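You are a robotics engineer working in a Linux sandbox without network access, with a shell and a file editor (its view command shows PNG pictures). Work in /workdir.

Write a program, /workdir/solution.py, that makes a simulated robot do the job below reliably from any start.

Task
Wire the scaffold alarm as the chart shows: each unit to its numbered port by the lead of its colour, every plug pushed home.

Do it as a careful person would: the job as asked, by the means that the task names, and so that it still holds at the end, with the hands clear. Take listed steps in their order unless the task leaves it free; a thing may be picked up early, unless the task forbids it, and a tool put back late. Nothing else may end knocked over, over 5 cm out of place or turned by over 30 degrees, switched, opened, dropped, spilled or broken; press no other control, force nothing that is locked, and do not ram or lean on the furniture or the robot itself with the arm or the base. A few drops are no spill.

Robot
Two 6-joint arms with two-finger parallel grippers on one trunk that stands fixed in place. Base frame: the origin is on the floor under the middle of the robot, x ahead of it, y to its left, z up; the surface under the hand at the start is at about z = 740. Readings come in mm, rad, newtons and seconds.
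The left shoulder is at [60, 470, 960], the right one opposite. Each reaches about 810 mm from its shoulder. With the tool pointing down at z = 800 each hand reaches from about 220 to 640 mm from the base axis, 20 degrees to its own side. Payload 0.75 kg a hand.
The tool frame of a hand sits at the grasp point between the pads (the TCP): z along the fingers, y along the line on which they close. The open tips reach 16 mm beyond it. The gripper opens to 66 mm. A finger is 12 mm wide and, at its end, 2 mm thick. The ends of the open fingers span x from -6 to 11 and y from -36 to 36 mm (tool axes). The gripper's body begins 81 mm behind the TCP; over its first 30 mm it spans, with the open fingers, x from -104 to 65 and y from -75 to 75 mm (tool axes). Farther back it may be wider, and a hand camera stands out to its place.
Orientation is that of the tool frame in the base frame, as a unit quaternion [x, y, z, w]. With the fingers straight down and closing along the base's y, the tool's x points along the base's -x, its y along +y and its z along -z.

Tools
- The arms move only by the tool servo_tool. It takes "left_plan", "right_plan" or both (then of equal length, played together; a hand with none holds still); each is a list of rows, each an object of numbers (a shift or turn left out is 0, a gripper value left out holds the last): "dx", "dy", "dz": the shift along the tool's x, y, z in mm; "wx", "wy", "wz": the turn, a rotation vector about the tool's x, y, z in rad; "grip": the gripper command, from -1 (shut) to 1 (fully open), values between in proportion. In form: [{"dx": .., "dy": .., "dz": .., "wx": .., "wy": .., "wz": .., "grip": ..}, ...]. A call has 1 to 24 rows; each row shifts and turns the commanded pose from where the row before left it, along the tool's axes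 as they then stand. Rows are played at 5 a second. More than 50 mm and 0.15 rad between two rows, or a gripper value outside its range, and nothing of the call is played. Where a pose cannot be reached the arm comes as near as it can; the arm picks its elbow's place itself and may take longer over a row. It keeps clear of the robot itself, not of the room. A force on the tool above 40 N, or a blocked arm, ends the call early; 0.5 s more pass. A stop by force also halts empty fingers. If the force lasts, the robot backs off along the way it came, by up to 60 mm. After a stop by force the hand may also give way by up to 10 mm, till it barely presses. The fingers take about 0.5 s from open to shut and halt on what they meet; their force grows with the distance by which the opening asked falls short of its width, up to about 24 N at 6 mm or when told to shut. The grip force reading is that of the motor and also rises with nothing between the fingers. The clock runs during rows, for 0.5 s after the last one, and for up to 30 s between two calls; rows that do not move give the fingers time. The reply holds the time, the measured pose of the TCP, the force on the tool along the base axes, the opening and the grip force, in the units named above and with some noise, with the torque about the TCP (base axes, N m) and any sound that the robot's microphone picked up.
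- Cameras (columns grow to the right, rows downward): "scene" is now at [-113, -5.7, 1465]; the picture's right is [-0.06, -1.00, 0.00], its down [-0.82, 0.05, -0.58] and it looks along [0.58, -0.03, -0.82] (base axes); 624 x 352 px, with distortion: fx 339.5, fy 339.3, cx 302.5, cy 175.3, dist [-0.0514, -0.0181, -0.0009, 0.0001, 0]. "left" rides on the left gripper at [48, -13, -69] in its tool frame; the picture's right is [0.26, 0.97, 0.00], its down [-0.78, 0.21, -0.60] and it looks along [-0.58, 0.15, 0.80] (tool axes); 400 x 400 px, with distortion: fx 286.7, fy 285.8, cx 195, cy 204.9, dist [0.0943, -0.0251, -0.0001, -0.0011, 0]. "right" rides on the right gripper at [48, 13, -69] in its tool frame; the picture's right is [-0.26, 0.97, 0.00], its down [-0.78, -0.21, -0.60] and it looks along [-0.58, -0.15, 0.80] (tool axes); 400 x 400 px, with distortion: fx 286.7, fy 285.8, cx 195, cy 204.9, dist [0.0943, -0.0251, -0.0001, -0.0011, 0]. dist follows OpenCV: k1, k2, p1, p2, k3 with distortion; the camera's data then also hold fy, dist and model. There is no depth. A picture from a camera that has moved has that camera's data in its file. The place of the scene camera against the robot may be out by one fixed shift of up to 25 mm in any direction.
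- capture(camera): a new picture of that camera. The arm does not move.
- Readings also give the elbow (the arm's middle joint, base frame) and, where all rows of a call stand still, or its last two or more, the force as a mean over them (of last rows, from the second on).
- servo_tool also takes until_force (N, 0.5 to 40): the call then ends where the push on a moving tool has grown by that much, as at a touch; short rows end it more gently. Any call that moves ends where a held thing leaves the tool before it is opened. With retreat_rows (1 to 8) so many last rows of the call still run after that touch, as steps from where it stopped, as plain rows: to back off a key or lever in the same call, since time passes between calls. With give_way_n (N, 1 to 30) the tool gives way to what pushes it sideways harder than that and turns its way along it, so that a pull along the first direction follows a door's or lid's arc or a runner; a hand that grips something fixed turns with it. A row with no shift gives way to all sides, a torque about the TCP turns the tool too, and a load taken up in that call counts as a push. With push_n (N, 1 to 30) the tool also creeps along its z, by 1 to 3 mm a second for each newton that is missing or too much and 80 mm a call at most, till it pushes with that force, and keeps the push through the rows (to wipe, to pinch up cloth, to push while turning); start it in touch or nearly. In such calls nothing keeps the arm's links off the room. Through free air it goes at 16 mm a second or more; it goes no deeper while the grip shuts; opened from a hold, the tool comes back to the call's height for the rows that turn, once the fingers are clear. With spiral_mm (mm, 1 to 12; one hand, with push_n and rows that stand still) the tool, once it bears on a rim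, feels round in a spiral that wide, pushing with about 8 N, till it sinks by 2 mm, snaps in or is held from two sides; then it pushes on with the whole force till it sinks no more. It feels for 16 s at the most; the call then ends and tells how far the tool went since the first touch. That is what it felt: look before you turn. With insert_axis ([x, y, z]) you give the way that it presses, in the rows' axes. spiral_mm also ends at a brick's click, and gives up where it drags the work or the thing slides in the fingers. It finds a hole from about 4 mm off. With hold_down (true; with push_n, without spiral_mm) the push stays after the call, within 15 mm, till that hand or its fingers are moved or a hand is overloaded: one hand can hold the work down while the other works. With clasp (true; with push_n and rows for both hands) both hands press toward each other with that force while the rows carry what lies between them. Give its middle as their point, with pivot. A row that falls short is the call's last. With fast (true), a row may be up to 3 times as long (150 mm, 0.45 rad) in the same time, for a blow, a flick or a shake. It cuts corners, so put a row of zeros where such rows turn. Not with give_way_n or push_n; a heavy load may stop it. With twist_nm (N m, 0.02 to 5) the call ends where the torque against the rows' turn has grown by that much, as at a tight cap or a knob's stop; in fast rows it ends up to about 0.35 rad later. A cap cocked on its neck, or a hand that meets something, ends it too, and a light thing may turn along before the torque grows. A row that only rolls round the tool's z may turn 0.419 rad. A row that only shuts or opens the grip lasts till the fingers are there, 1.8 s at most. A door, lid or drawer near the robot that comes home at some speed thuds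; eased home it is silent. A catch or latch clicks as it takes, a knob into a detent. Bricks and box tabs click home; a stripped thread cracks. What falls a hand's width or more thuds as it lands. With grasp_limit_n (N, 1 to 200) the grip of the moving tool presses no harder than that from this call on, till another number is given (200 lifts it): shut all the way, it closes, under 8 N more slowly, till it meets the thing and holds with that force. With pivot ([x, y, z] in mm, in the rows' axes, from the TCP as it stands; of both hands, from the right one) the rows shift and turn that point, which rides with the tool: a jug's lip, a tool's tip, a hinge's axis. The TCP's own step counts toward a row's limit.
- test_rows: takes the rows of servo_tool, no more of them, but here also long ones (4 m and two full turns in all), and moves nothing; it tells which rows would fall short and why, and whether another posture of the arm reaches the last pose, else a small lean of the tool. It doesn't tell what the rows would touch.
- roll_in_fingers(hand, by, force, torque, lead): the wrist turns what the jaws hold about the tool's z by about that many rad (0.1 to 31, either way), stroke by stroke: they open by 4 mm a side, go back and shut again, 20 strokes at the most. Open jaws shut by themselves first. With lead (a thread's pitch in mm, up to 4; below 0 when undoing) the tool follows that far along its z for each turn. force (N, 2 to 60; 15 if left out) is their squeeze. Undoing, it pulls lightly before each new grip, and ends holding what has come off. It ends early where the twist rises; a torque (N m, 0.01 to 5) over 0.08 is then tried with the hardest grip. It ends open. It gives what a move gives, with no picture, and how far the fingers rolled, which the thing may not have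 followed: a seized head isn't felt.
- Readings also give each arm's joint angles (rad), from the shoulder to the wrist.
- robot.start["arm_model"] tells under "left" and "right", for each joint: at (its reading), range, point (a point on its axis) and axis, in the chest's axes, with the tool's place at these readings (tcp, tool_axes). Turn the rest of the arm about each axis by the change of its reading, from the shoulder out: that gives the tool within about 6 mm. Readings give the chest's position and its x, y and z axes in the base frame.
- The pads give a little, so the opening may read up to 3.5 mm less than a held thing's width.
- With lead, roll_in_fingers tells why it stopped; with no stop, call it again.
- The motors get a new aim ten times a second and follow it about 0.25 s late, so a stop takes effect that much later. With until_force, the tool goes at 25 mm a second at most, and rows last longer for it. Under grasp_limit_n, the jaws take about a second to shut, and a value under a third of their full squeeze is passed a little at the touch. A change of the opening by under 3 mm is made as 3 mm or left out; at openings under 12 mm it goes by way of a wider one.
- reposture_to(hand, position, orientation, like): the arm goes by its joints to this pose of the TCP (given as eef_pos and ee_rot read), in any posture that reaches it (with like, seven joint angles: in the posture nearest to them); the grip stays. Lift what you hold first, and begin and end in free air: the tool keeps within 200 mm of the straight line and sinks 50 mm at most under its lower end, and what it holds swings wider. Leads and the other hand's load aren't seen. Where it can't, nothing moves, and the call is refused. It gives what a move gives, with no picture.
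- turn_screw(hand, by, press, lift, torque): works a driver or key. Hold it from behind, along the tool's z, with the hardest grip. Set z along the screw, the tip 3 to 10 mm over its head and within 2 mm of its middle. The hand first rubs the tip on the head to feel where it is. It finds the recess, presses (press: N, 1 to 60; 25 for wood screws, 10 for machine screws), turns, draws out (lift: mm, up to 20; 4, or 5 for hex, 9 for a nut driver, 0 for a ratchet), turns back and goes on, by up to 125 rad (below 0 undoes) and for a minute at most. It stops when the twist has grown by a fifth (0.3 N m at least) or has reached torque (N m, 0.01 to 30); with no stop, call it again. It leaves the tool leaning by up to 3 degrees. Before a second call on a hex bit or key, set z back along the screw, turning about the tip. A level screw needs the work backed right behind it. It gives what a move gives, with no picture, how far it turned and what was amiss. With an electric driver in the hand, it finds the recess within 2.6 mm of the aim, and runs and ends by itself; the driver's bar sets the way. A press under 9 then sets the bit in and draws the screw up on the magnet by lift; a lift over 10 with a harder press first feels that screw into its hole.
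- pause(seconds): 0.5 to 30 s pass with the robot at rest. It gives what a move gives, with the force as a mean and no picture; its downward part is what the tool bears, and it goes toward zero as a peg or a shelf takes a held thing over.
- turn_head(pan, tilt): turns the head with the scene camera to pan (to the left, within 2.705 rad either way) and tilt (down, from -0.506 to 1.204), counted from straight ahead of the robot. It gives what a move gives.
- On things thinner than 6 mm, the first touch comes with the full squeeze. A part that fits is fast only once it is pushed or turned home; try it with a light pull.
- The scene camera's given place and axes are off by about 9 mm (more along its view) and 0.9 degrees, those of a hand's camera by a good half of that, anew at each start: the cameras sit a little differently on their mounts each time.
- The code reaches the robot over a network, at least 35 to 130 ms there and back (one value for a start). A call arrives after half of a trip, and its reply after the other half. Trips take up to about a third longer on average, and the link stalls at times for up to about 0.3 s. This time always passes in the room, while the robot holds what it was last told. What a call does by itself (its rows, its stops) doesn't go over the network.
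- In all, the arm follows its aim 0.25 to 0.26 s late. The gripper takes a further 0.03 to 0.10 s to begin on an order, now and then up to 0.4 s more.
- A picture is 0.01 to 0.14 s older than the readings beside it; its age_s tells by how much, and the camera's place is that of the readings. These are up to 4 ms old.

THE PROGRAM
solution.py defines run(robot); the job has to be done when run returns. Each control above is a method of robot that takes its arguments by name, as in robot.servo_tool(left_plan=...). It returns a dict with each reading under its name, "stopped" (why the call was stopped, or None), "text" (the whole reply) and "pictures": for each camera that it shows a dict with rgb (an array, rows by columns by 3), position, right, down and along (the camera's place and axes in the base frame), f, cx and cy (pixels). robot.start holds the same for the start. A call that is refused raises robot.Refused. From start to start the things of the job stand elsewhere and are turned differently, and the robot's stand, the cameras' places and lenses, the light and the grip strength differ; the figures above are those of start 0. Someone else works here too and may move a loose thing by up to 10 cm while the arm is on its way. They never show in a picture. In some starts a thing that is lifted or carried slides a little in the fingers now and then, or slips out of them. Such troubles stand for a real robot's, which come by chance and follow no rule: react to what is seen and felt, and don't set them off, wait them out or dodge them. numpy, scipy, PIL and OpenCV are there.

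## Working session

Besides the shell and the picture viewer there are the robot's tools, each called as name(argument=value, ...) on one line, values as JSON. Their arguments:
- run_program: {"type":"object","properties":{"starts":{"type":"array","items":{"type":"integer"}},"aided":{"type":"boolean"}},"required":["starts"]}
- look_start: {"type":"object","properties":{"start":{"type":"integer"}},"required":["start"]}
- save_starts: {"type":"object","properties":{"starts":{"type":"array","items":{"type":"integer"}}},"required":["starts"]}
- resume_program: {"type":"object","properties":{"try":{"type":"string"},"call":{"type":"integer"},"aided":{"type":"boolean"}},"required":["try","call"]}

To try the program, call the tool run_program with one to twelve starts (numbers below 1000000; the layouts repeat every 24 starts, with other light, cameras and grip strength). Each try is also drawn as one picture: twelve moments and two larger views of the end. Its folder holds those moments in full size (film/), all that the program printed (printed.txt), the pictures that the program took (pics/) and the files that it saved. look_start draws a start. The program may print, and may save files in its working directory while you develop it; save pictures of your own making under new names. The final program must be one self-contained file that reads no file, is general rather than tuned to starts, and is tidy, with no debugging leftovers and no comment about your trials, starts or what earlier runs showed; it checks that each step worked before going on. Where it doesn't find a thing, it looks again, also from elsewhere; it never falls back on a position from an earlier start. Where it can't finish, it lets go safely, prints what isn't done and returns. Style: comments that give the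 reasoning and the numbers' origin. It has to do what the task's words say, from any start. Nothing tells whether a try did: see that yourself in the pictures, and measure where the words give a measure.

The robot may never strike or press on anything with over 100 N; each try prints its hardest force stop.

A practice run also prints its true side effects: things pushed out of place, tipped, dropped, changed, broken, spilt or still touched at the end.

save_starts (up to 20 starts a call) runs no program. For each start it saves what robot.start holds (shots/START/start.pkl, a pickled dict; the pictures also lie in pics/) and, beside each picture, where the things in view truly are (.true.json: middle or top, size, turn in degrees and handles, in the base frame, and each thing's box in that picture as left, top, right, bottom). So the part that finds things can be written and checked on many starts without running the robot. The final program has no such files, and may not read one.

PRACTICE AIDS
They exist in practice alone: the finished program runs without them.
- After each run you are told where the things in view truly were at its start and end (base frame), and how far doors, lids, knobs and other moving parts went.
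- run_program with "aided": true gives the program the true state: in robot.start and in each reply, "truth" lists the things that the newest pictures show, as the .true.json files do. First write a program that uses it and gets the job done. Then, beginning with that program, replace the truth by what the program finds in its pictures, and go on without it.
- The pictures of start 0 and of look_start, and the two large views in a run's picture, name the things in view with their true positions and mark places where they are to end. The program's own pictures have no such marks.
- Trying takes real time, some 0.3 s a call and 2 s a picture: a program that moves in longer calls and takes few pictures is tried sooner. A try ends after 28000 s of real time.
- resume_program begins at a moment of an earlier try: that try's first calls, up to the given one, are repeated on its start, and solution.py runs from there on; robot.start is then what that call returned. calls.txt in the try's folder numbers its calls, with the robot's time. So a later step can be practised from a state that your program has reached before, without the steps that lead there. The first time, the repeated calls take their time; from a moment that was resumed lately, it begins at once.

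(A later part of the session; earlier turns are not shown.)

run_program(starts=[2400,2401,2402,2405,2409,2410,2412,2413,2415,2417,2418,2421])

```text
start 2400: the program ran to its end; ended at 1035 s after 605 calls; force stops 1, the hardest at 40 N; side effects: none; picture: runs/038_start2400/film.png
truly, at the start (base frame, mm): red lead middle [471.0, 91.0, 743.0]; red plug middle [469.0, 273.0, 746.0], turned -43.0 degrees; red plug middle [472.0, -91.0, 746.0], turned -41.0 degrees; white lead middle [277.0, 168.0, 743.0]; white plug middle [264.0, 350.0, 746.0], turned -41.0 degrees; white plug middle [289.0, -13.0, 746.0], turned -44.0 degrees; orange lead middle [416.0, 124.0, 745.0]; orange plug middle [427.0, 304.0, 746.0], turned 7.0 degrees; orange plug middle [403.0, -56.0, 746.0], turned -167.0 degrees; blue lead middle [394.0, 223.0, 745.0]; blue plug middle [331.0, 394.0, 746.0], turned 9.0 degrees; blue plug middle [472.0, 62.0, 747.0], turned 116.0 degrees; green lead middle [335.0, -317.0, 743.0]; green plug middle [332.0, -135.0, 746.0], turned -44.0 degrees; green plug middle [338.0, -498.0, 746.0], turned -47.0 degrees; purple lead middle [447.0, -303.0, 743.0]
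truly, at the end (base frame, mm): red lead middle [415.0, 151.0, 760.0]; red plug middle [486.0, 285.0, 776.0], turned 96.0 degrees; red plug middle [487.0, 26.0, 776.0], turned 85.0 degrees; white lead middle [414.0, 83.0, 773.0]; white plug middle [486.0, 220.0, 777.0], turned 118.0 degrees; white plug middle [486.0, -45.0, 776.0], turned -78.0 degrees; orange lead middle [417.0, 54.0, 763.0]; orange plug middle [486.0, 155.0, 776.0], turned 89.0 degrees; orange plug middle [486.0, -10.0, 776.0], turned 92.0 degrees; blue lead middle [403.0, -19.0, 761.0]; blue plug middle [486.0, 90.0, 777.0], turned -141.0 degrees; blue plug middle [486.0, -118.0, 776.0], turned -51.0 degrees; green lead middle [401.0, -192.0, 764.0]; green plug middle [487.0, -82.0, 776.0], turned 128.0 degrees; green plug middle [487.0, -290.0, 776.0], turned 90.0 degrees; purple lead middle [400.0, -281.0, 758.0]
Trying again: the purple plug sits badly in the fingers
All sixteen plugs are home.

start 2401: the program ran to its end; ended at 1088 s after 655 calls; force stops 3, the hardest at 40 N; side effects: none; picture: runs/038_start2401/film.png
truly, at the start (base frame, mm): red lead middle [428.0, 275.0, 743.0]; red plug middle [428.0, 456.0, 746.0], turned -44.0 degrees; red plug middle [427.0, 93.0, 746.0], turned -42.0 degrees; white lead middle [324.0, 248.0, 743.0]; white plug middle [314.0, 429.0, 746.0], turned -41.0 degrees; white plug middle [335.0, 66.0, 746.0], turned -45.0 degrees; orange lead middle [502.0, 241.0, 743.0]; orange plug middle [511.0, 423.0, 746.0], turned -48.0 degrees; orange plug middle [493.0, 60.0, 746.0], turned -48.0 degrees; blue lead middle [386.0, 303.0, 743.0]; blue plug middle [395.0, 484.0, 746.0], turned -47.0 degrees; blue plug middle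 [378.0, 121.0, 746.0], turned -49.0 degrees; green lead middle [393.0, -181.0, 743.0]; green plug middle [399.0, 1.0, 746.0], turned -47.0 degrees; green plug middle [387.0, -363.0, 746.0], turned -50.0 degrees; purple lead middle [521.0, -203.0, 743.0]
truly, at the end (base frame, mm): red lead middle [466.0, 300.0, 757.0]; red plug middle [536.0, 435.0, 776.0], turned 92.0 degrees; red plug middle [537.0, 176.0, 776.0], turned -16.0 degrees; white lead middle [466.0, 233.0, 768.0]; white plug middle [537.0, 370.0, 776.0], turned 90.0 degrees; white plug middle [535.0, 104.0, 777.0], turned 19.0 degrees; orange lead middle [455.0, 220.0, 761.0]; orange plug middle [537.0, 305.0, 776.0], turned 90.0 degrees; orange plug middle [536.0, 140.0, 776.0], turned -143.0 degrees; blue lead middle [452.0, 132.0, 762.0]; blue plug middle [537.0, 240.0, 776.0], turned 90.0 degrees; blue plug middle [537.0, 32.0, 776.0], turned 90.0 degrees; green lead middle [452.0, -41.0, 762.0]; green plug middle [536.0, 68.0, 777.0], turned -99.0 degrees; green plug middle [536.0, -140.0, 776.0], turned 90.0 degrees; purple lead middle [456.0, -141.0, 759.0]
Trying again: stopped in row 1 (left hand): the force on the tool passed its limit at 40 N (the readings are from after the stop); the commanded pose is now the measured one
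Letting go where the hand is: stopped in row 6 (left hand): the force on the tool passed its limit at 40 N (the readings are from after the stop); the commanded pose is now the measured one
All sixteen plugs are home.

start 2402: the program ran to its end; ended at 833 s after 512 calls; force stops 1, the hardest at 40 N; side effects: none; picture: runs/038_start2402/film.png
truly, at the start (base frame, mm): red lead middle [345.0, 204.0, 743.0]; red plug middle [337.0, 385.0, 746.0], turned -41.0 degrees; red plug middle [353.0, 22.0, 746.0], turned -40.0 degrees; white lead middle [386.0, 289.0, 745.0]; white plug middle [360.0, 469.0, 746.0], turned 100.0 degrees; white plug middle [408.0, 109.0, 746.0], turned -84.0 degrees; orange lead middle [395.0, 122.0, 743.0]; orange plug middle [372.0, 297.0, 746.0], turned 75.0 degrees; orange plug middle [412.0, -64.0, 746.0], turned 49.0 degrees; blue lead middle [275.0, 220.0, 743.0]; blue plug middle [287.0, 401.0, 746.0], turned -48.0 degrees; blue plug middle [263.0, 39.0, 746.0], turned -50.0 degrees; green lead middle [281.0, -209.0, 743.0]; green plug middle [270.0, -27.0, 746.0], turned 3.0 degrees; green plug middle [275.0, -391.0, 746.0], turned -10.0 degrees; purple lead middle [381.0, -284.0, 743.0]
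truly, at the end (base frame, mm): red lead middle [364.0, 201.0, 765.0]; red plug middle [436.0, 335.0, 776.0], turned 94.0 degrees; red plug middle [436.0, 76.0, 776.0], turned 45.0 degrees; white lead middle [363.0, 151.0, 761.0]; white plug middle [436.0, 270.0, 777.0], turned -80.0 degrees; white plug middle [437.0, 4.0, 776.0], turned -89.0 degrees; orange lead middle [347.0, 114.0, 758.0]; orange plug middle [436.0, 205.0, 776.0], turned 85.0 degrees; orange plug middle [436.0, 40.0, 776.0], turned 43.0 degrees; blue lead middle [352.0, 32.0, 762.0]; blue plug middle [437.0, 140.0, 776.0], turned 99.0 degrees; blue plug middle [437.0, -68.0, 776.0], turned 89.0 degrees; green lead middle [352.0, -141.0, 767.0]; green plug middle [437.0, -32.0, 776.0], turned -134.0 degrees; green plug middle [436.0, -240.0, 777.0], turned 76.0 degrees; purple lead middle [347.0, -224.0, 758.0]
All sixteen plugs are home.

start 2405: the program ran to its end; ended at 905 s after 545 calls; force stops 0; side effects: none; picture: runs/038_start2405/film.png
truly, at the start (base frame, mm): red lead middle [385.0, 223.0, 743.0]; red plug middle [378.0, 405.0, 746.0], turned -47.0 degrees; red plug middle [391.0, 41.0, 746.0], turned -44.0 degrees; white lead middle [265.0, 222.0, 743.0]; white plug middle [267.0, 404.0, 746.0], turned -45.0 degrees; white plug middle [264.0, 40.0, 746.0], turned -48.0 degrees; orange lead middle [437.0, 197.0, 743.0]; orange plug middle [437.0, 378.0, 746.0], turned -45.0 degrees; orange plug middle [436.0, 15.0, 746.0], turned -45.0 degrees; blue lead middle [342.0, 161.0, 743.0]; blue plug middle [353.0, 343.0, 746.0], turned -43.0 degrees; blue plug middle [331.0, -20.0, 746.0], turned -50.0 degrees; green lead middle [350.0, -327.0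, 744.0]; green plug middle [355.0, -146.0, 747.0], turned -86.0 degrees; green plug middle [350.0, -508.0, 746.0], turned -81.0 degrees; purple lead middle [456.0, -317.0, 743.0]
truly, at the end (base frame, mm): red lead middle [416.0, 202.0, 760.0]; red plug middle [486.0, 335.0, 776.0], turned 94.0 degrees; red plug middle [487.0, 77.0, 776.0], turned 63.0 degrees; white lead middle [413.0, 133.0, 776.0]; white plug middle [486.0, 270.0, 777.0], turned 127.0 degrees; white plug middle [486.0, 5.0, 776.0], turned 83.0 degrees; orange lead middle [413.0, 109.0, 773.0]; orange plug middle [487.0, 205.0, 776.0], turned 81.0 degrees; orange plug middle [486.0, 40.0, 775.0], turned 105.0 degrees; blue lead middle [401.0, 32.0, 766.0]; blue plug middle [487.0, 140.0, 776.0], turned -137.0 degrees; blue plug middle [486.0, -68.0, 776.0], turned -86.0 degrees; green lead middle [402.0, -140.0, 760.0]; green plug middle [487.0, -32.0, 776.0], turned 87.0 degrees; green plug middle [487.0, -240.0, 776.0], turned 91.0 degrees; purple lead middle [397.0, -224.0, 757.0]
All sixteen plugs are home.

start 2409: the program ran to its end; ended at 895 s after 547 calls; force stops 0; side effects: none; picture: runs/038_start2409/film.png
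truly, at the start (base frame, mm): red lead middle [469.0, 254.0, 743.0]; red plug middle [471.0, 436.0, 746.0], turned -45.0 degrees; red plug middle [468.0, 72.0, 746.0], turned -43.0 degrees; white lead middle [275.0, 214.0, 743.0]; white plug middle [268.0, 396.0, 746.0], turned -43.0 degrees; white plug middle [281.0, 33.0, 746.0], turned -46.0 degrees; orange lead middle [411.0, 201.0, 743.0]; orange plug middle [430.0, 381.0, 746.0], turned -51.0 degrees; orange plug middle [392.0, 20.0, 746.0], turned -51.0 degrees; blue lead middle [363.0, 309.0, 743.0]; blue plug middle [407.0, 486.0, 746.0], turned -58.0 degrees; blue plug middle [319.0, 133.0, 746.0], turned -60.0 degrees; green lead middle [337.0, -246.0, 743.0]; green plug middle [346.0, -64.0, 746.0], turned -54.0 degrees; green plug middle [329.0, -427.0, 746.0], turned -51.0 degrees; purple lead middle [458.0, -269.0, 743.0]
truly, at the end (base frame, mm): red lead middle [419.0, 249.0, 758.0]; red plug middle [486.0, 385.0, 777.0], turned 102.0 degrees; red plug middle [486.0, 126.0, 777.0], turned -10.0 degrees; white lead middle [416.0, 184.0, 768.0]; white plug middle [487.0, 320.0, 776.0], turned 92.0 degrees; white plug middle [486.0, 54.0, 777.0], turned 58.0 degrees; orange lead middle [397.0, 172.0, 757.0]; orange plug middle [487.0, 255.0, 776.0], turned 89.0 degrees; orange plug middle [487.0, 90.0, 776.0], turned 10.0 degrees; blue lead middle [401.0, 82.0, 757.0]; blue plug middle [487.0, 190.0, 776.0], turned 88.0 degrees; blue plug middle [487.0, -18.0, 776.0], turned 91.0 degrees; green lead middle [399.0, -91.0, 765.0]; green plug middle [487.0, 18.0, 776.0], turned 90.0 degrees; green plug middle [487.0, -190.0, 776.0], turned 88.0 degrees; purple lead middle [408.0, -187.0, 762.0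]
Trying again: the orange plug sits badly in the fingers
All sixteen plugs are home.

start 2410: the program ran to its end; ended at 1105 s after 637 calls; force stops 0; side effects: none; picture: runs/038_start2410/film.png
truly, at the start (base frame, mm): red lead middle [460.0, 219.0, 743.0]; red plug middle [460.0, 400.0, 746.0], turned -44.0 degrees; red plug middle [460.0, 36.0, 746.0], turned -42.0 degrees; white lead middle [336.0, 122.0, 743.0]; white plug middle [293.0, 298.0, 746.0], turned -24.0 degrees; white plug middle [380.0, -54.0, 746.0], turned -27.0 degrees; orange lead middle [429.0, 114.0, 743.0]; orange plug middle [419.0, 296.0, 746.0], turned -42.0 degrees; orange plug middle [439.0, -67.0, 746.0], turned -42.0 degrees; blue lead middle [335.0, 75.0, 755.0]; blue plug middle [324.0, 255.0, 748.0], turned -164.0 degrees; blue plug middle [306.0, -103.0, 746.0], turned -18.0 degrees; green lead middle [466.0, -391.0, 747.0]; green plug middle [474.0, -208.0, 746.0], turned -157.0 degrees; green plug middle [472.0, -571.0, 746.0], turned -31.0 degrees; purple lead middle [448.0, -312.0, 743.0]
truly, at the end (base frame, mm): red lead middle [415.0, 151.0, 763.0]; red plug middle [487.0, 285.0, 776.0], turned 95.0 degrees; red plug middle [486.0, 26.0, 776.0], turned 86.0 degrees; white lead middle [414.0, 79.0, 766.0]; white plug middle [487.0, 219.0, 776.0], turned 90.0 degrees; white plug middle [486.0, -45.0, 776.0], turned -93.0 degrees; orange lead middle [397.0, 73.0, 757.0]; orange plug middle [487.0, 155.0, 776.0], turned 90.0 degrees; orange plug middle [487.0, -10.0, 776.0], turned 88.0 degrees; blue lead middle [408.0, -2.0, 772.0]; blue plug middle [486.0, 90.0, 777.0], turned 9.0 degrees; blue plug middle [486.0, -118.0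, 776.0], turned 148.0 degrees; green lead middle [404.0, -195.0, 760.0]; green plug middle [487.0, -82.0, 776.0], turned 77.0 degrees; green plug middle [487.0, -290.0, 776.0], turned 87.0 degrees; purple lead middle [403.0, -290.0, 757.0]
Trying again: the fingers didn't get down beside the green lead
Trying again: the green plug is no longer where it was
Trying again: the green plug sits badly in the fingers
Trying again: the black plug is no longer where it was
Trying again: stopped in row 10 (right hand): the held thing left the tool; the commanded pose is now the measured one
All sixteen plugs are home.

start 2412: the program ran to its end; ended at 1199 s after 699 calls; force stops 2, the hardest at 40 N; side effects: none; picture: runs/038_start2412/film.png
truly, at the start (base frame, mm): red lead middle [463.0, 312.0, 745.0]; red plug middle [505.0, 501.0, 746.0], turned 66.0 degrees; red plug middle [459.0, 140.0, 746.0], turned -89.0 degrees; white lead middle [290.0, 249.0, 743.0]; white plug middle [269.0, 429.0, 746.0], turned -38.0 degrees; white plug middle [310.0, 68.0, 746.0], turned -41.0 degrees; orange lead middle [438.0, 251.0, 743.0]; orange plug middle [464.0, 431.0, 746.0], turned -53.0 degrees; orange plug middle [411.0, 71.0, 746.0], turned -54.0 degrees; blue lead middle [362.0, 230.0, 743.0]; blue plug middle [359.0, 411.0, 746.0], turned -43.0 degrees; blue plug middle [366.0, 48.0, 746.0], turned -45.0 degrees; green lead middle [344.0, -221.0, 743.0]; green plug middle [347.0, -39.0, 746.0], turned -46.0 degrees; green plug middle [341.0, -403.0, 746.0], turned -49.0 degrees; purple lead middle [430.0, -295.0, 744.0]
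truly, at the end (base frame, mm): red lead middle [418.0, 239.0, 758.0]; red plug middle [486.0, 385.0, 777.0], turned 97.0 degrees; red plug middle [486.0, 126.0, 776.0], turned 163.0 degrees; white lead middle [429.0, 193.0, 768.0]; white plug middle [487.0, 320.0, 776.0], turned 86.0 degrees; white plug middle [486.0, 55.0, 776.0], turned 91.0 degrees; orange lead middle [398.0, 178.0, 756.0]; orange plug middle [486.0, 255.0, 776.0], turned 98.0 degrees; orange plug middle [487.0, 90.0, 776.0], turned 68.0 degrees; blue lead middle [403.0, 82.0, 757.0]; blue plug middle [486.0, 190.0, 776.0], turned -1.0 degrees; blue plug middle [487.0, -18.0, 776.0], turned 92.0 degrees; green lead middle [401.0, -90.0, 766.0]; green plug middle [487.0, 18.0, 776.0], turned 89.0 degrees; green plug middle [486.0, -190.0, 776.0], turned 79.0 degrees; purple lead middle [389.0, -180.0, 756.0]
Trying again: the orange plug didn't go into port 2
Trying again: the red plug can't be taken where it lies
The red plug stays where it is: the left wrist would have to flip over
All sixteen plugs are home.

start 2413: the program ran to its end; ended at 859 s after 524 calls; force stops 1, the hardest at 40 N; side effects: none; picture: runs/038_start2413/film.png
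truly, at the start (base frame, mm): red lead middle [438.0, 236.0, 743.0]; red plug middle [435.0, 417.0, 746.0], turned -43.0 degrees; red plug middle [441.0, 54.0, 746.0], turned -41.0 degrees; white lead middle [346.0, 247.0, 743.0]; white plug middle [341.0, 428.0, 746.0], turned -43.0 degrees; white plug middle [351.0, 65.0, 746.0], turned -46.0 degrees; orange lead middle [504.0, 259.0, 743.0]; orange plug middle [513.0, 441.0, 746.0], turned -48.0 degrees; orange plug middle [495.0, 77.0, 746.0], turned -48.0 degrees; blue lead middle [379.0, 278.0, 743.0]; blue plug middle [372.0, 460.0, 746.0], turned -42.0 degrees; blue plug middle [387.0, 97.0, 746.0], turned -44.0 degrees; green lead middle [389.0, -275.0, 743.0]; green plug middle [408.0, -95.0, 746.0], turned -47.0 degrees; green plug middle [399.0, -453.0, 746.0], turned -39.0 degrees; purple lead middle [529.0, -293.0, 743.0]
truly, at the end (base frame, mm): red lead middle [467.0, 252.0, 757.0]; red plug middle [537.0, 385.0, 776.0], turned 90.0 degrees; red plug middle [537.0, 126.0, 776.0], turned 94.0 degrees; white lead middle [463.0, 183.0, 774.0]; white plug middle [537.0, 320.0, 776.0], turned 88.0 degrees; white plug middle [536.0, 55.0, 777.0], turned 75.0 degrees; orange lead middle [465.0, 160.0, 774.0]; orange plug middle [536.0, 255.0, 776.0], turned 86.0 degrees; orange plug middle [537.0, 90.0, 776.0], turned 105.0 degrees; blue lead middle [451.0, 82.0, 766.0]; blue plug middle [536.0, 190.0, 777.0], turned 107.0 degrees; blue plug middle [537.0, -18.0, 776.0], turned 90.0 degrees; green lead middle [452.0, -90.0, 762.0]; green plug middle [536.0, 18.0, 776.0], turned 91.0 degrees; green plug middle [536.0, -190.0, 776.0], turned 87.0 degrees; purple lead middle [447.0, -176.0, 756.0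]
All sixteen plugs are home.

start 2415: the program ran to its end; ended at 934 s after 558 calls; force stops 1, the hardest at 40 N; side effects: none; picture: runs/038_start2415/film.png
truly, at the start (base frame, mm): red lead middle [384.0, 318.0, 743.0]; red plug middle [385.0, 499.0, 746.0], turned -45.0 degrees; red plug middle [383.0, 136.0, 746.0], turned -42.0 degrees; white lead middle [264.0, 159.0, 743.0]; white plug middle [263.0, 341.0, 746.0], turned -40.0 degrees; white plug middle [268.0, -21.0, 746.0], turned -50.0 degrees; orange lead middle [426.0, 270.0, 743.0]; orange plug middle [430.0, 451.0, 746.0], turned -46.0 degrees; orange plug middle [421.0, 88.0, 746.0], turned -47.0 degrees; blue lead middle [307.0, 242.0, 744.0]; blue plug middle [342.0, 420.0, 746.0], turned -74.0 degrees; blue plug middle [279.0, 65.0, 747.0], turned -94.0 degrees; green lead middle [330.0, -120.0, 743.0]; green plug middle [334.0, 60.0, 746.0], turned -60.0 degrees; green plug middle [334.0, -298.0, 746.0], turned -52.0 degrees; purple lead middle [451.0, -196.0, 743.0]
truly, at the end (base frame, mm): red lead middle [416.0, 297.0, 758.0]; red plug middle [487.0, 435.0, 776.0], turned 90.0 degrees; red plug middle [486.0, 176.0, 776.0], turned -89.0 degrees; white lead middle [416.0, 234.0, 768.0]; white plug middle [487.0, 370.0, 776.0], turned 90.0 degrees; white plug middle [486.0, 104.0, 777.0], turned -7.0 degrees; orange lead middle [402.0, 227.0, 758.0]; orange plug middle [487.0, 305.0, 776.0], turned 90.0 degrees; orange plug middle [487.0, 140.0, 776.0], turned 158.0 degrees; blue lead middle [402.0, 132.0, 761.0]; blue plug middle [486.0, 240.0, 775.0], turned 81.0 degrees; blue plug middle [487.0, 32.0, 776.0], turned 91.0 degrees; green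 lead middle [399.0, -41.0, 765.0]; green plug middle [487.0, 68.0, 776.0], turned -4.0 degrees; green plug middle [486.0, -140.0, 777.0], turned -3.0 degrees; purple lead middle [407.0, -142.0, 762.0]
All sixteen plugs are home.

start 2417: the program ran to its end; ended at 907 s after 584 calls; force stops 4, the hardest at 40 N; side effects: none; picture: runs/038_start2417/film.png
truly, at the start (base frame, mm): red lead middle [461.0, 351.0, 743.0]; red plug middle [475.0, 532.0, 746.0], turned -48.0 degrees; red plug middle [448.0, 169.0, 746.0], turned 42.0 degrees; white lead middle [281.0, 307.0, 743.0]; white plug middle [295.0, 489.0, 746.0], turned -49.0 degrees; white plug middle [266.0, 126.0, 746.0], turned -52.0 degrees; orange lead middle [464.0, 255.0, 745.0]; orange plug middle [448.0, 435.0, 746.0], turned 118.0 degrees; orange plug middle [468.0, 72.0, 746.0], turned 153.0 degrees; blue lead middle [357.0, 320.0, 743.0]; blue plug middle [376.0, 501.0, 746.0], turned -50.0 degrees; blue plug middle [337.0, 140.0, 746.0], turned -52.0 degrees; green lead middle [340.0, -113.0, 743.0]; green plug middle [348.0, 69.0, 746.0], turned -34.0 degrees; green plug middle [339.0, -294.0, 746.0], turned 156.0 degrees; purple lead middle [432.0, -197.0, 743.0]
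truly, at the end (base frame, mm): red lead middle [417.0, 301.0, 758.0]; red plug middle [487.0, 435.0, 776.0], turned -92.0 degrees; red plug middle [487.0, 176.0, 776.0], turned -90.0 degrees; white lead middle [416.0, 233.0, 769.0]; white plug middle [487.0, 370.0, 777.0], turned 97.0 degrees; white plug middle [486.0, 104.0, 776.0], turned -18.0 degrees; orange lead middle [397.0, 197.0, 758.0]; orange plug middle [487.0, 305.0, 776.0], turned 88.0 degrees; orange plug middle [486.0, 140.0, 776.0], turned -167.0 degrees; blue lead middle [401.0, 131.0, 761.0]; blue plug middle [486.0, 240.0, 776.0], turned 96.0 degrees; blue plug middle [487.0, 32.0, 776.0], turned 95.0 degrees; green lead middle [400.0, -41.0, 766.0]; green plug middle [487.0, 68.0, 776.0], turned -96.0 degrees; green plug middle [487.0, -140.0, 776.0], turned -124.0 degrees; purple lead middle [407.0, -138.0, 762.0]
All sixteen plugs are home.

start 2418: the program ran to its end; ended at 898 s after 537 calls; force stops 0; side effects: none; picture: runs/038_start2418/film.png
truly, at the start (base frame, mm): red lead middle [335.0, 146.0, 743.0]; red plug middle [329.0, 327.0, 746.0], turned -42.0 degrees; red plug middle [341.0, -36.0, 746.0], turned -40.0 degrees; white lead middle [230.0, 203.0, 743.0]; white plug middle [270.0, 382.0, 746.0], turned 93.0 degrees; white plug middle [254.0, 18.0, 746.0], turned 107.0 degrees; orange lead middle [407.0, 123.0, 743.0]; orange plug middle [415.0, 304.0, 746.0], turned -47.0 degrees; orange plug middle [399.0, -59.0, 746.0], turned -48.0 degrees; blue lead middle [251.0, 100.0, 743.0]; blue plug middle [280.0, 280.0, 746.0], turned -52.0 degrees; blue plug middle [223.0, -79.0, 746.0], turned -55.0 degrees; green lead middle [297.0,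 -347.0, 743.0]; green plug middle [293.0, -166.0, 746.0], turned -132.0 degrees; green plug middle [301.0, -529.0, 746.0], turned -47.0 degrees; purple lead middle [400.0, -340.0, 743.0]
truly, at the end (base frame, mm): red lead middle [366.0, 151.0, 760.0]; red plug middle [436.0, 285.0, 776.0], turned 94.0 degrees; red plug middle [437.0, 26.0, 776.0], turned 9.0 degrees; white lead middle [356.0, 85.0, 762.0]; white plug middle [436.0, 220.0, 777.0], turned 106.0 degrees; white plug middle [437.0, -46.0, 776.0], turned 90.0 degrees; orange lead middle [371.0, 57.0, 783.0]; orange plug middle [437.0, 155.0, 776.0], turned 84.0 degrees; orange plug middle [437.0, -10.0, 776.0], turned 95.0 degrees; blue lead middle [350.0, -17.0, 775.0]; blue plug middle [437.0, 90.0, 776.0], turned -148.0 degrees; blue plug middle [436.0, -118.0, 776.0], turned 74.0 degrees; green lead middle [352.0, -192.0, 765.0]; green plug middle [436.0, -82.0, 776.0], turned -139.0 degrees; green plug middle [437.0, -290.0, 776.0], turned 88.0 degrees; purple lead middle [347.0, -274.0, 757.0]
Trying again: the blue plug sits badly in the fingers
All sixteen plugs are home.

start 2421: the program ran to its end; ended at 1135 s after 628 calls; force stops 2, the hardest at 40 N; side effects: none; picture: runs/038_start2421/film.png
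truly, at the start (base frame, mm): red lead middle [521.0, 314.0, 743.0]; red plug middle [523.0, 495.0, 746.0], turned -44.0 degrees; red plug middle [518.0, 131.0, 746.0], turned 37.0 degrees; white lead middle [351.0, 290.0, 743.0]; white plug middle [357.0, 472.0, 746.0], turned -47.0 degrees; white plug middle [345.0, 108.0, 746.0], turned -50.0 degrees; orange lead middle [500.0, 240.0, 744.0]; orange plug middle [511.0, 422.0, 746.0], turned -56.0 degrees; orange plug middle [520.0, 59.0, 746.0], turned 80.0 degrees; blue lead middle [423.0, 242.0, 743.0]; blue plug middle [408.0, 423.0, 746.0], turned -39.0 degrees; blue plug middle [438.0, 61.0, 746.0], turned -41.0 degrees; green lead middle [386.0, -205.0, 743.0]; green plug middle [376.0, -23.0, 746.0], turned -42.0 degrees; green plug middle [396.0, -386.0, 746.0], turned -45.0 degrees; purple lead middle [486.0, -125.0, 743.0]
truly, at the end (base frame, mm): red lead middle [466.0, 301.0, 758.0]; red plug middle [536.0, 434.0, 776.0], turned 94.0 degrees; red plug middle [537.0, 176.0, 776.0], turned -98.0 degrees; white lead middle [485.0, 227.0, 774.0]; white plug middle [537.0, 370.0, 776.0], turned 90.0 degrees; white plug middle [536.0, 104.0, 776.0], turned 178.0 degrees; orange lead middle [484.0, 182.0, 779.0]; orange plug middle [537.0, 305.0, 776.0], turned 90.0 degrees; orange plug middle [536.0, 140.0, 776.0], turned -109.0 degrees; blue lead middle [494.0, 88.0, 775.0]; blue plug middle [536.0, 239.0, 776.0], turned 90.0 degrees; blue plug middle [536.0, 31.0, 776.0], turned 96.0 degrees; green lead middle [452.0, -39.0, 763.0]; green plug middle [537.0, 68.0, 776.0], turned -89.0 degrees; green plug middle [536.0, -140.0, 777.0], turned -16.0 degrees; purple lead middle [450.0, -110.0,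 759.0]
Trying again: the red plug can't be taken where it lies
Trying again: the fingers didn't close on the purple plug
All sixteen plugs are home.
```

```bash
cd /workdir && md5sum solution.py && ls runs/038_start2401 && ls runs/038_start2401/pics | tail -8 && tail -n 5 runs/038_start2401/calls.txt | cut -c1-260 && grep -c -i snap runs/038_start2401/calls.txt; cat runs/038_start2401/pics/$(ls runs/038_start2401/pics | grep json | tail -1) | head -c 700
```

```text
d3a0b635ae76710792b2d9f2c970d3a9  solution.py
calls.txt
film
film.png
pics
printed.txt
solution.py
702_left.json
702_left.png
705_right.json
705_right.png
707_right.json
707_right.png
709_right.json
709_right.png
651 1079.1 s servo_tool
652 1079.1 s capture
653 1082.0 s servo_tool
654 1082.0 s capture
655 1087.5 s servo_tool
0
{"position": [481.7, -465.0, 956.3], "right": [-0.9642, 0.2646, -0.0157], "down": [0.2076, 0.7906, 0.576], "along": [0.1649, 0.5521, -0.8173], "f": 286.7, "cx": 195.0, "cy": 204.9, "fy": 285.8, "dist": [0.0943, -0.0251, -0.0001, -0.0011, 0], "model": "radial", "age_s": 0.044}
```

```bash
cd /workdir && md5sum solution.py final_038.py && ls runs | grep '^038' && ls runs/038_start2401* && ls runs/038_start2401*/pics | tail -30 && cat runs/038_start2401*/printed.txt
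```

```text
d3a0b635ae76710792b2d9f2c970d3a9  solution.py
d3a0b635ae76710792b2d9f2c970d3a9  final_038.py
038_start2400
038_start2401
038_start2402
038_start2405
038_start2409
038_start2410
038_start2412
038_start2413
038_start2415
038_start2417
038_start2418
038_start2421
calls.txt
film
film.png
pics
printed.txt
solution.py
662_left.json
662_left.png
665_left.json
665_left.png
668_right.json
668_right.png
670_right.json
670_right.png
687_left.json
687_left.png
689_left.json
689_left.png
691_left.json
691_left.png
694_left.json
694_left.png
696_left.json
696_left.png
698_left.json
698_left.png
700_left.json
700_left.png
702_left.json
702_left.png
705_right.json
705_right.png
707_right.json
707_right.png
709_right.json
709_right.png
Trying again: stopped in row 1 (left hand): the force on the tool passed its limit at 40 N (the readings are from after the stop); the commanded pose is now the measured one
Letting go where the hand is: stopped in row 6 (left hand): the force on the tool passed its limit at 40 N (the readings are from after the stop); the commanded pose is now the measured one
All sixteen plugs are home.
```

```bash
cd /workdir; ls dev; wc -l src/*
```

```text
a1.py
a2.py
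a3.py
a4.py
a5.py
a6.py
a7.py
a8.py
a9.py
arm0.py
base.py
black.pkl
cand.py
e1.py
e2.py
e3.py
e4.py
e5.py
e6.py
e7.py
e8.py
free.pkl
g.sh
g_job_v1.py
held.pkl
held2.pkl
held3.pkl
hover.pkl
insp.pkl
lib.py
lint.py
mkinsp.py
mock.py
mont.py
p1.py
p2.py
replay.py
rows.npy
sfm.py
snap.py
t1.py
t10.py
t11.py
t12.py
t13.py
t14.py
t15.py
t16.py
t17.py
t18.py
t19.py
t2.py
t20.py
t21.py
t22.py
t23.py
t24.py
t25.py
t26.py
t27.py
t28.py
t29.py
t3.py
t30.py
t31.py
t32.py
t33.py
t34.py
t35.py
t36.py
t37.py
t38.py
t39.py
t4.py
t40.py
t41.py
t42.py
t43.py
t44.py
t45.py
t46.py
t47.py
t48.py
t49.py
t5.py
t50.py
t51.py
t52.py
t53.py
t54.py
t55.py
t56.py
t57.py
t58.py
t59.py
t6.py
t60.py
t61.py
t62.py
t63.py
t64.py
t65.py
t66.py
t67.py
t68.py
t69.py
t7.py
t70.py
t71.py
t72.py
t73.py
t74.py
t75.py
t76.py
t77.py
t8.py
t80.py
t81.py
t82.py
t83.py
t9.py
wrap.py
x1.py
x2.py
x3.py
   207 src/a_head.py
   306 src/b_arm.py
   200 src/c_row.py
   386 src/d_plugs.py
   160 src/e_bench.py
   228 src/f_plan.py
   701 src/g_job.py
  2188 total
```

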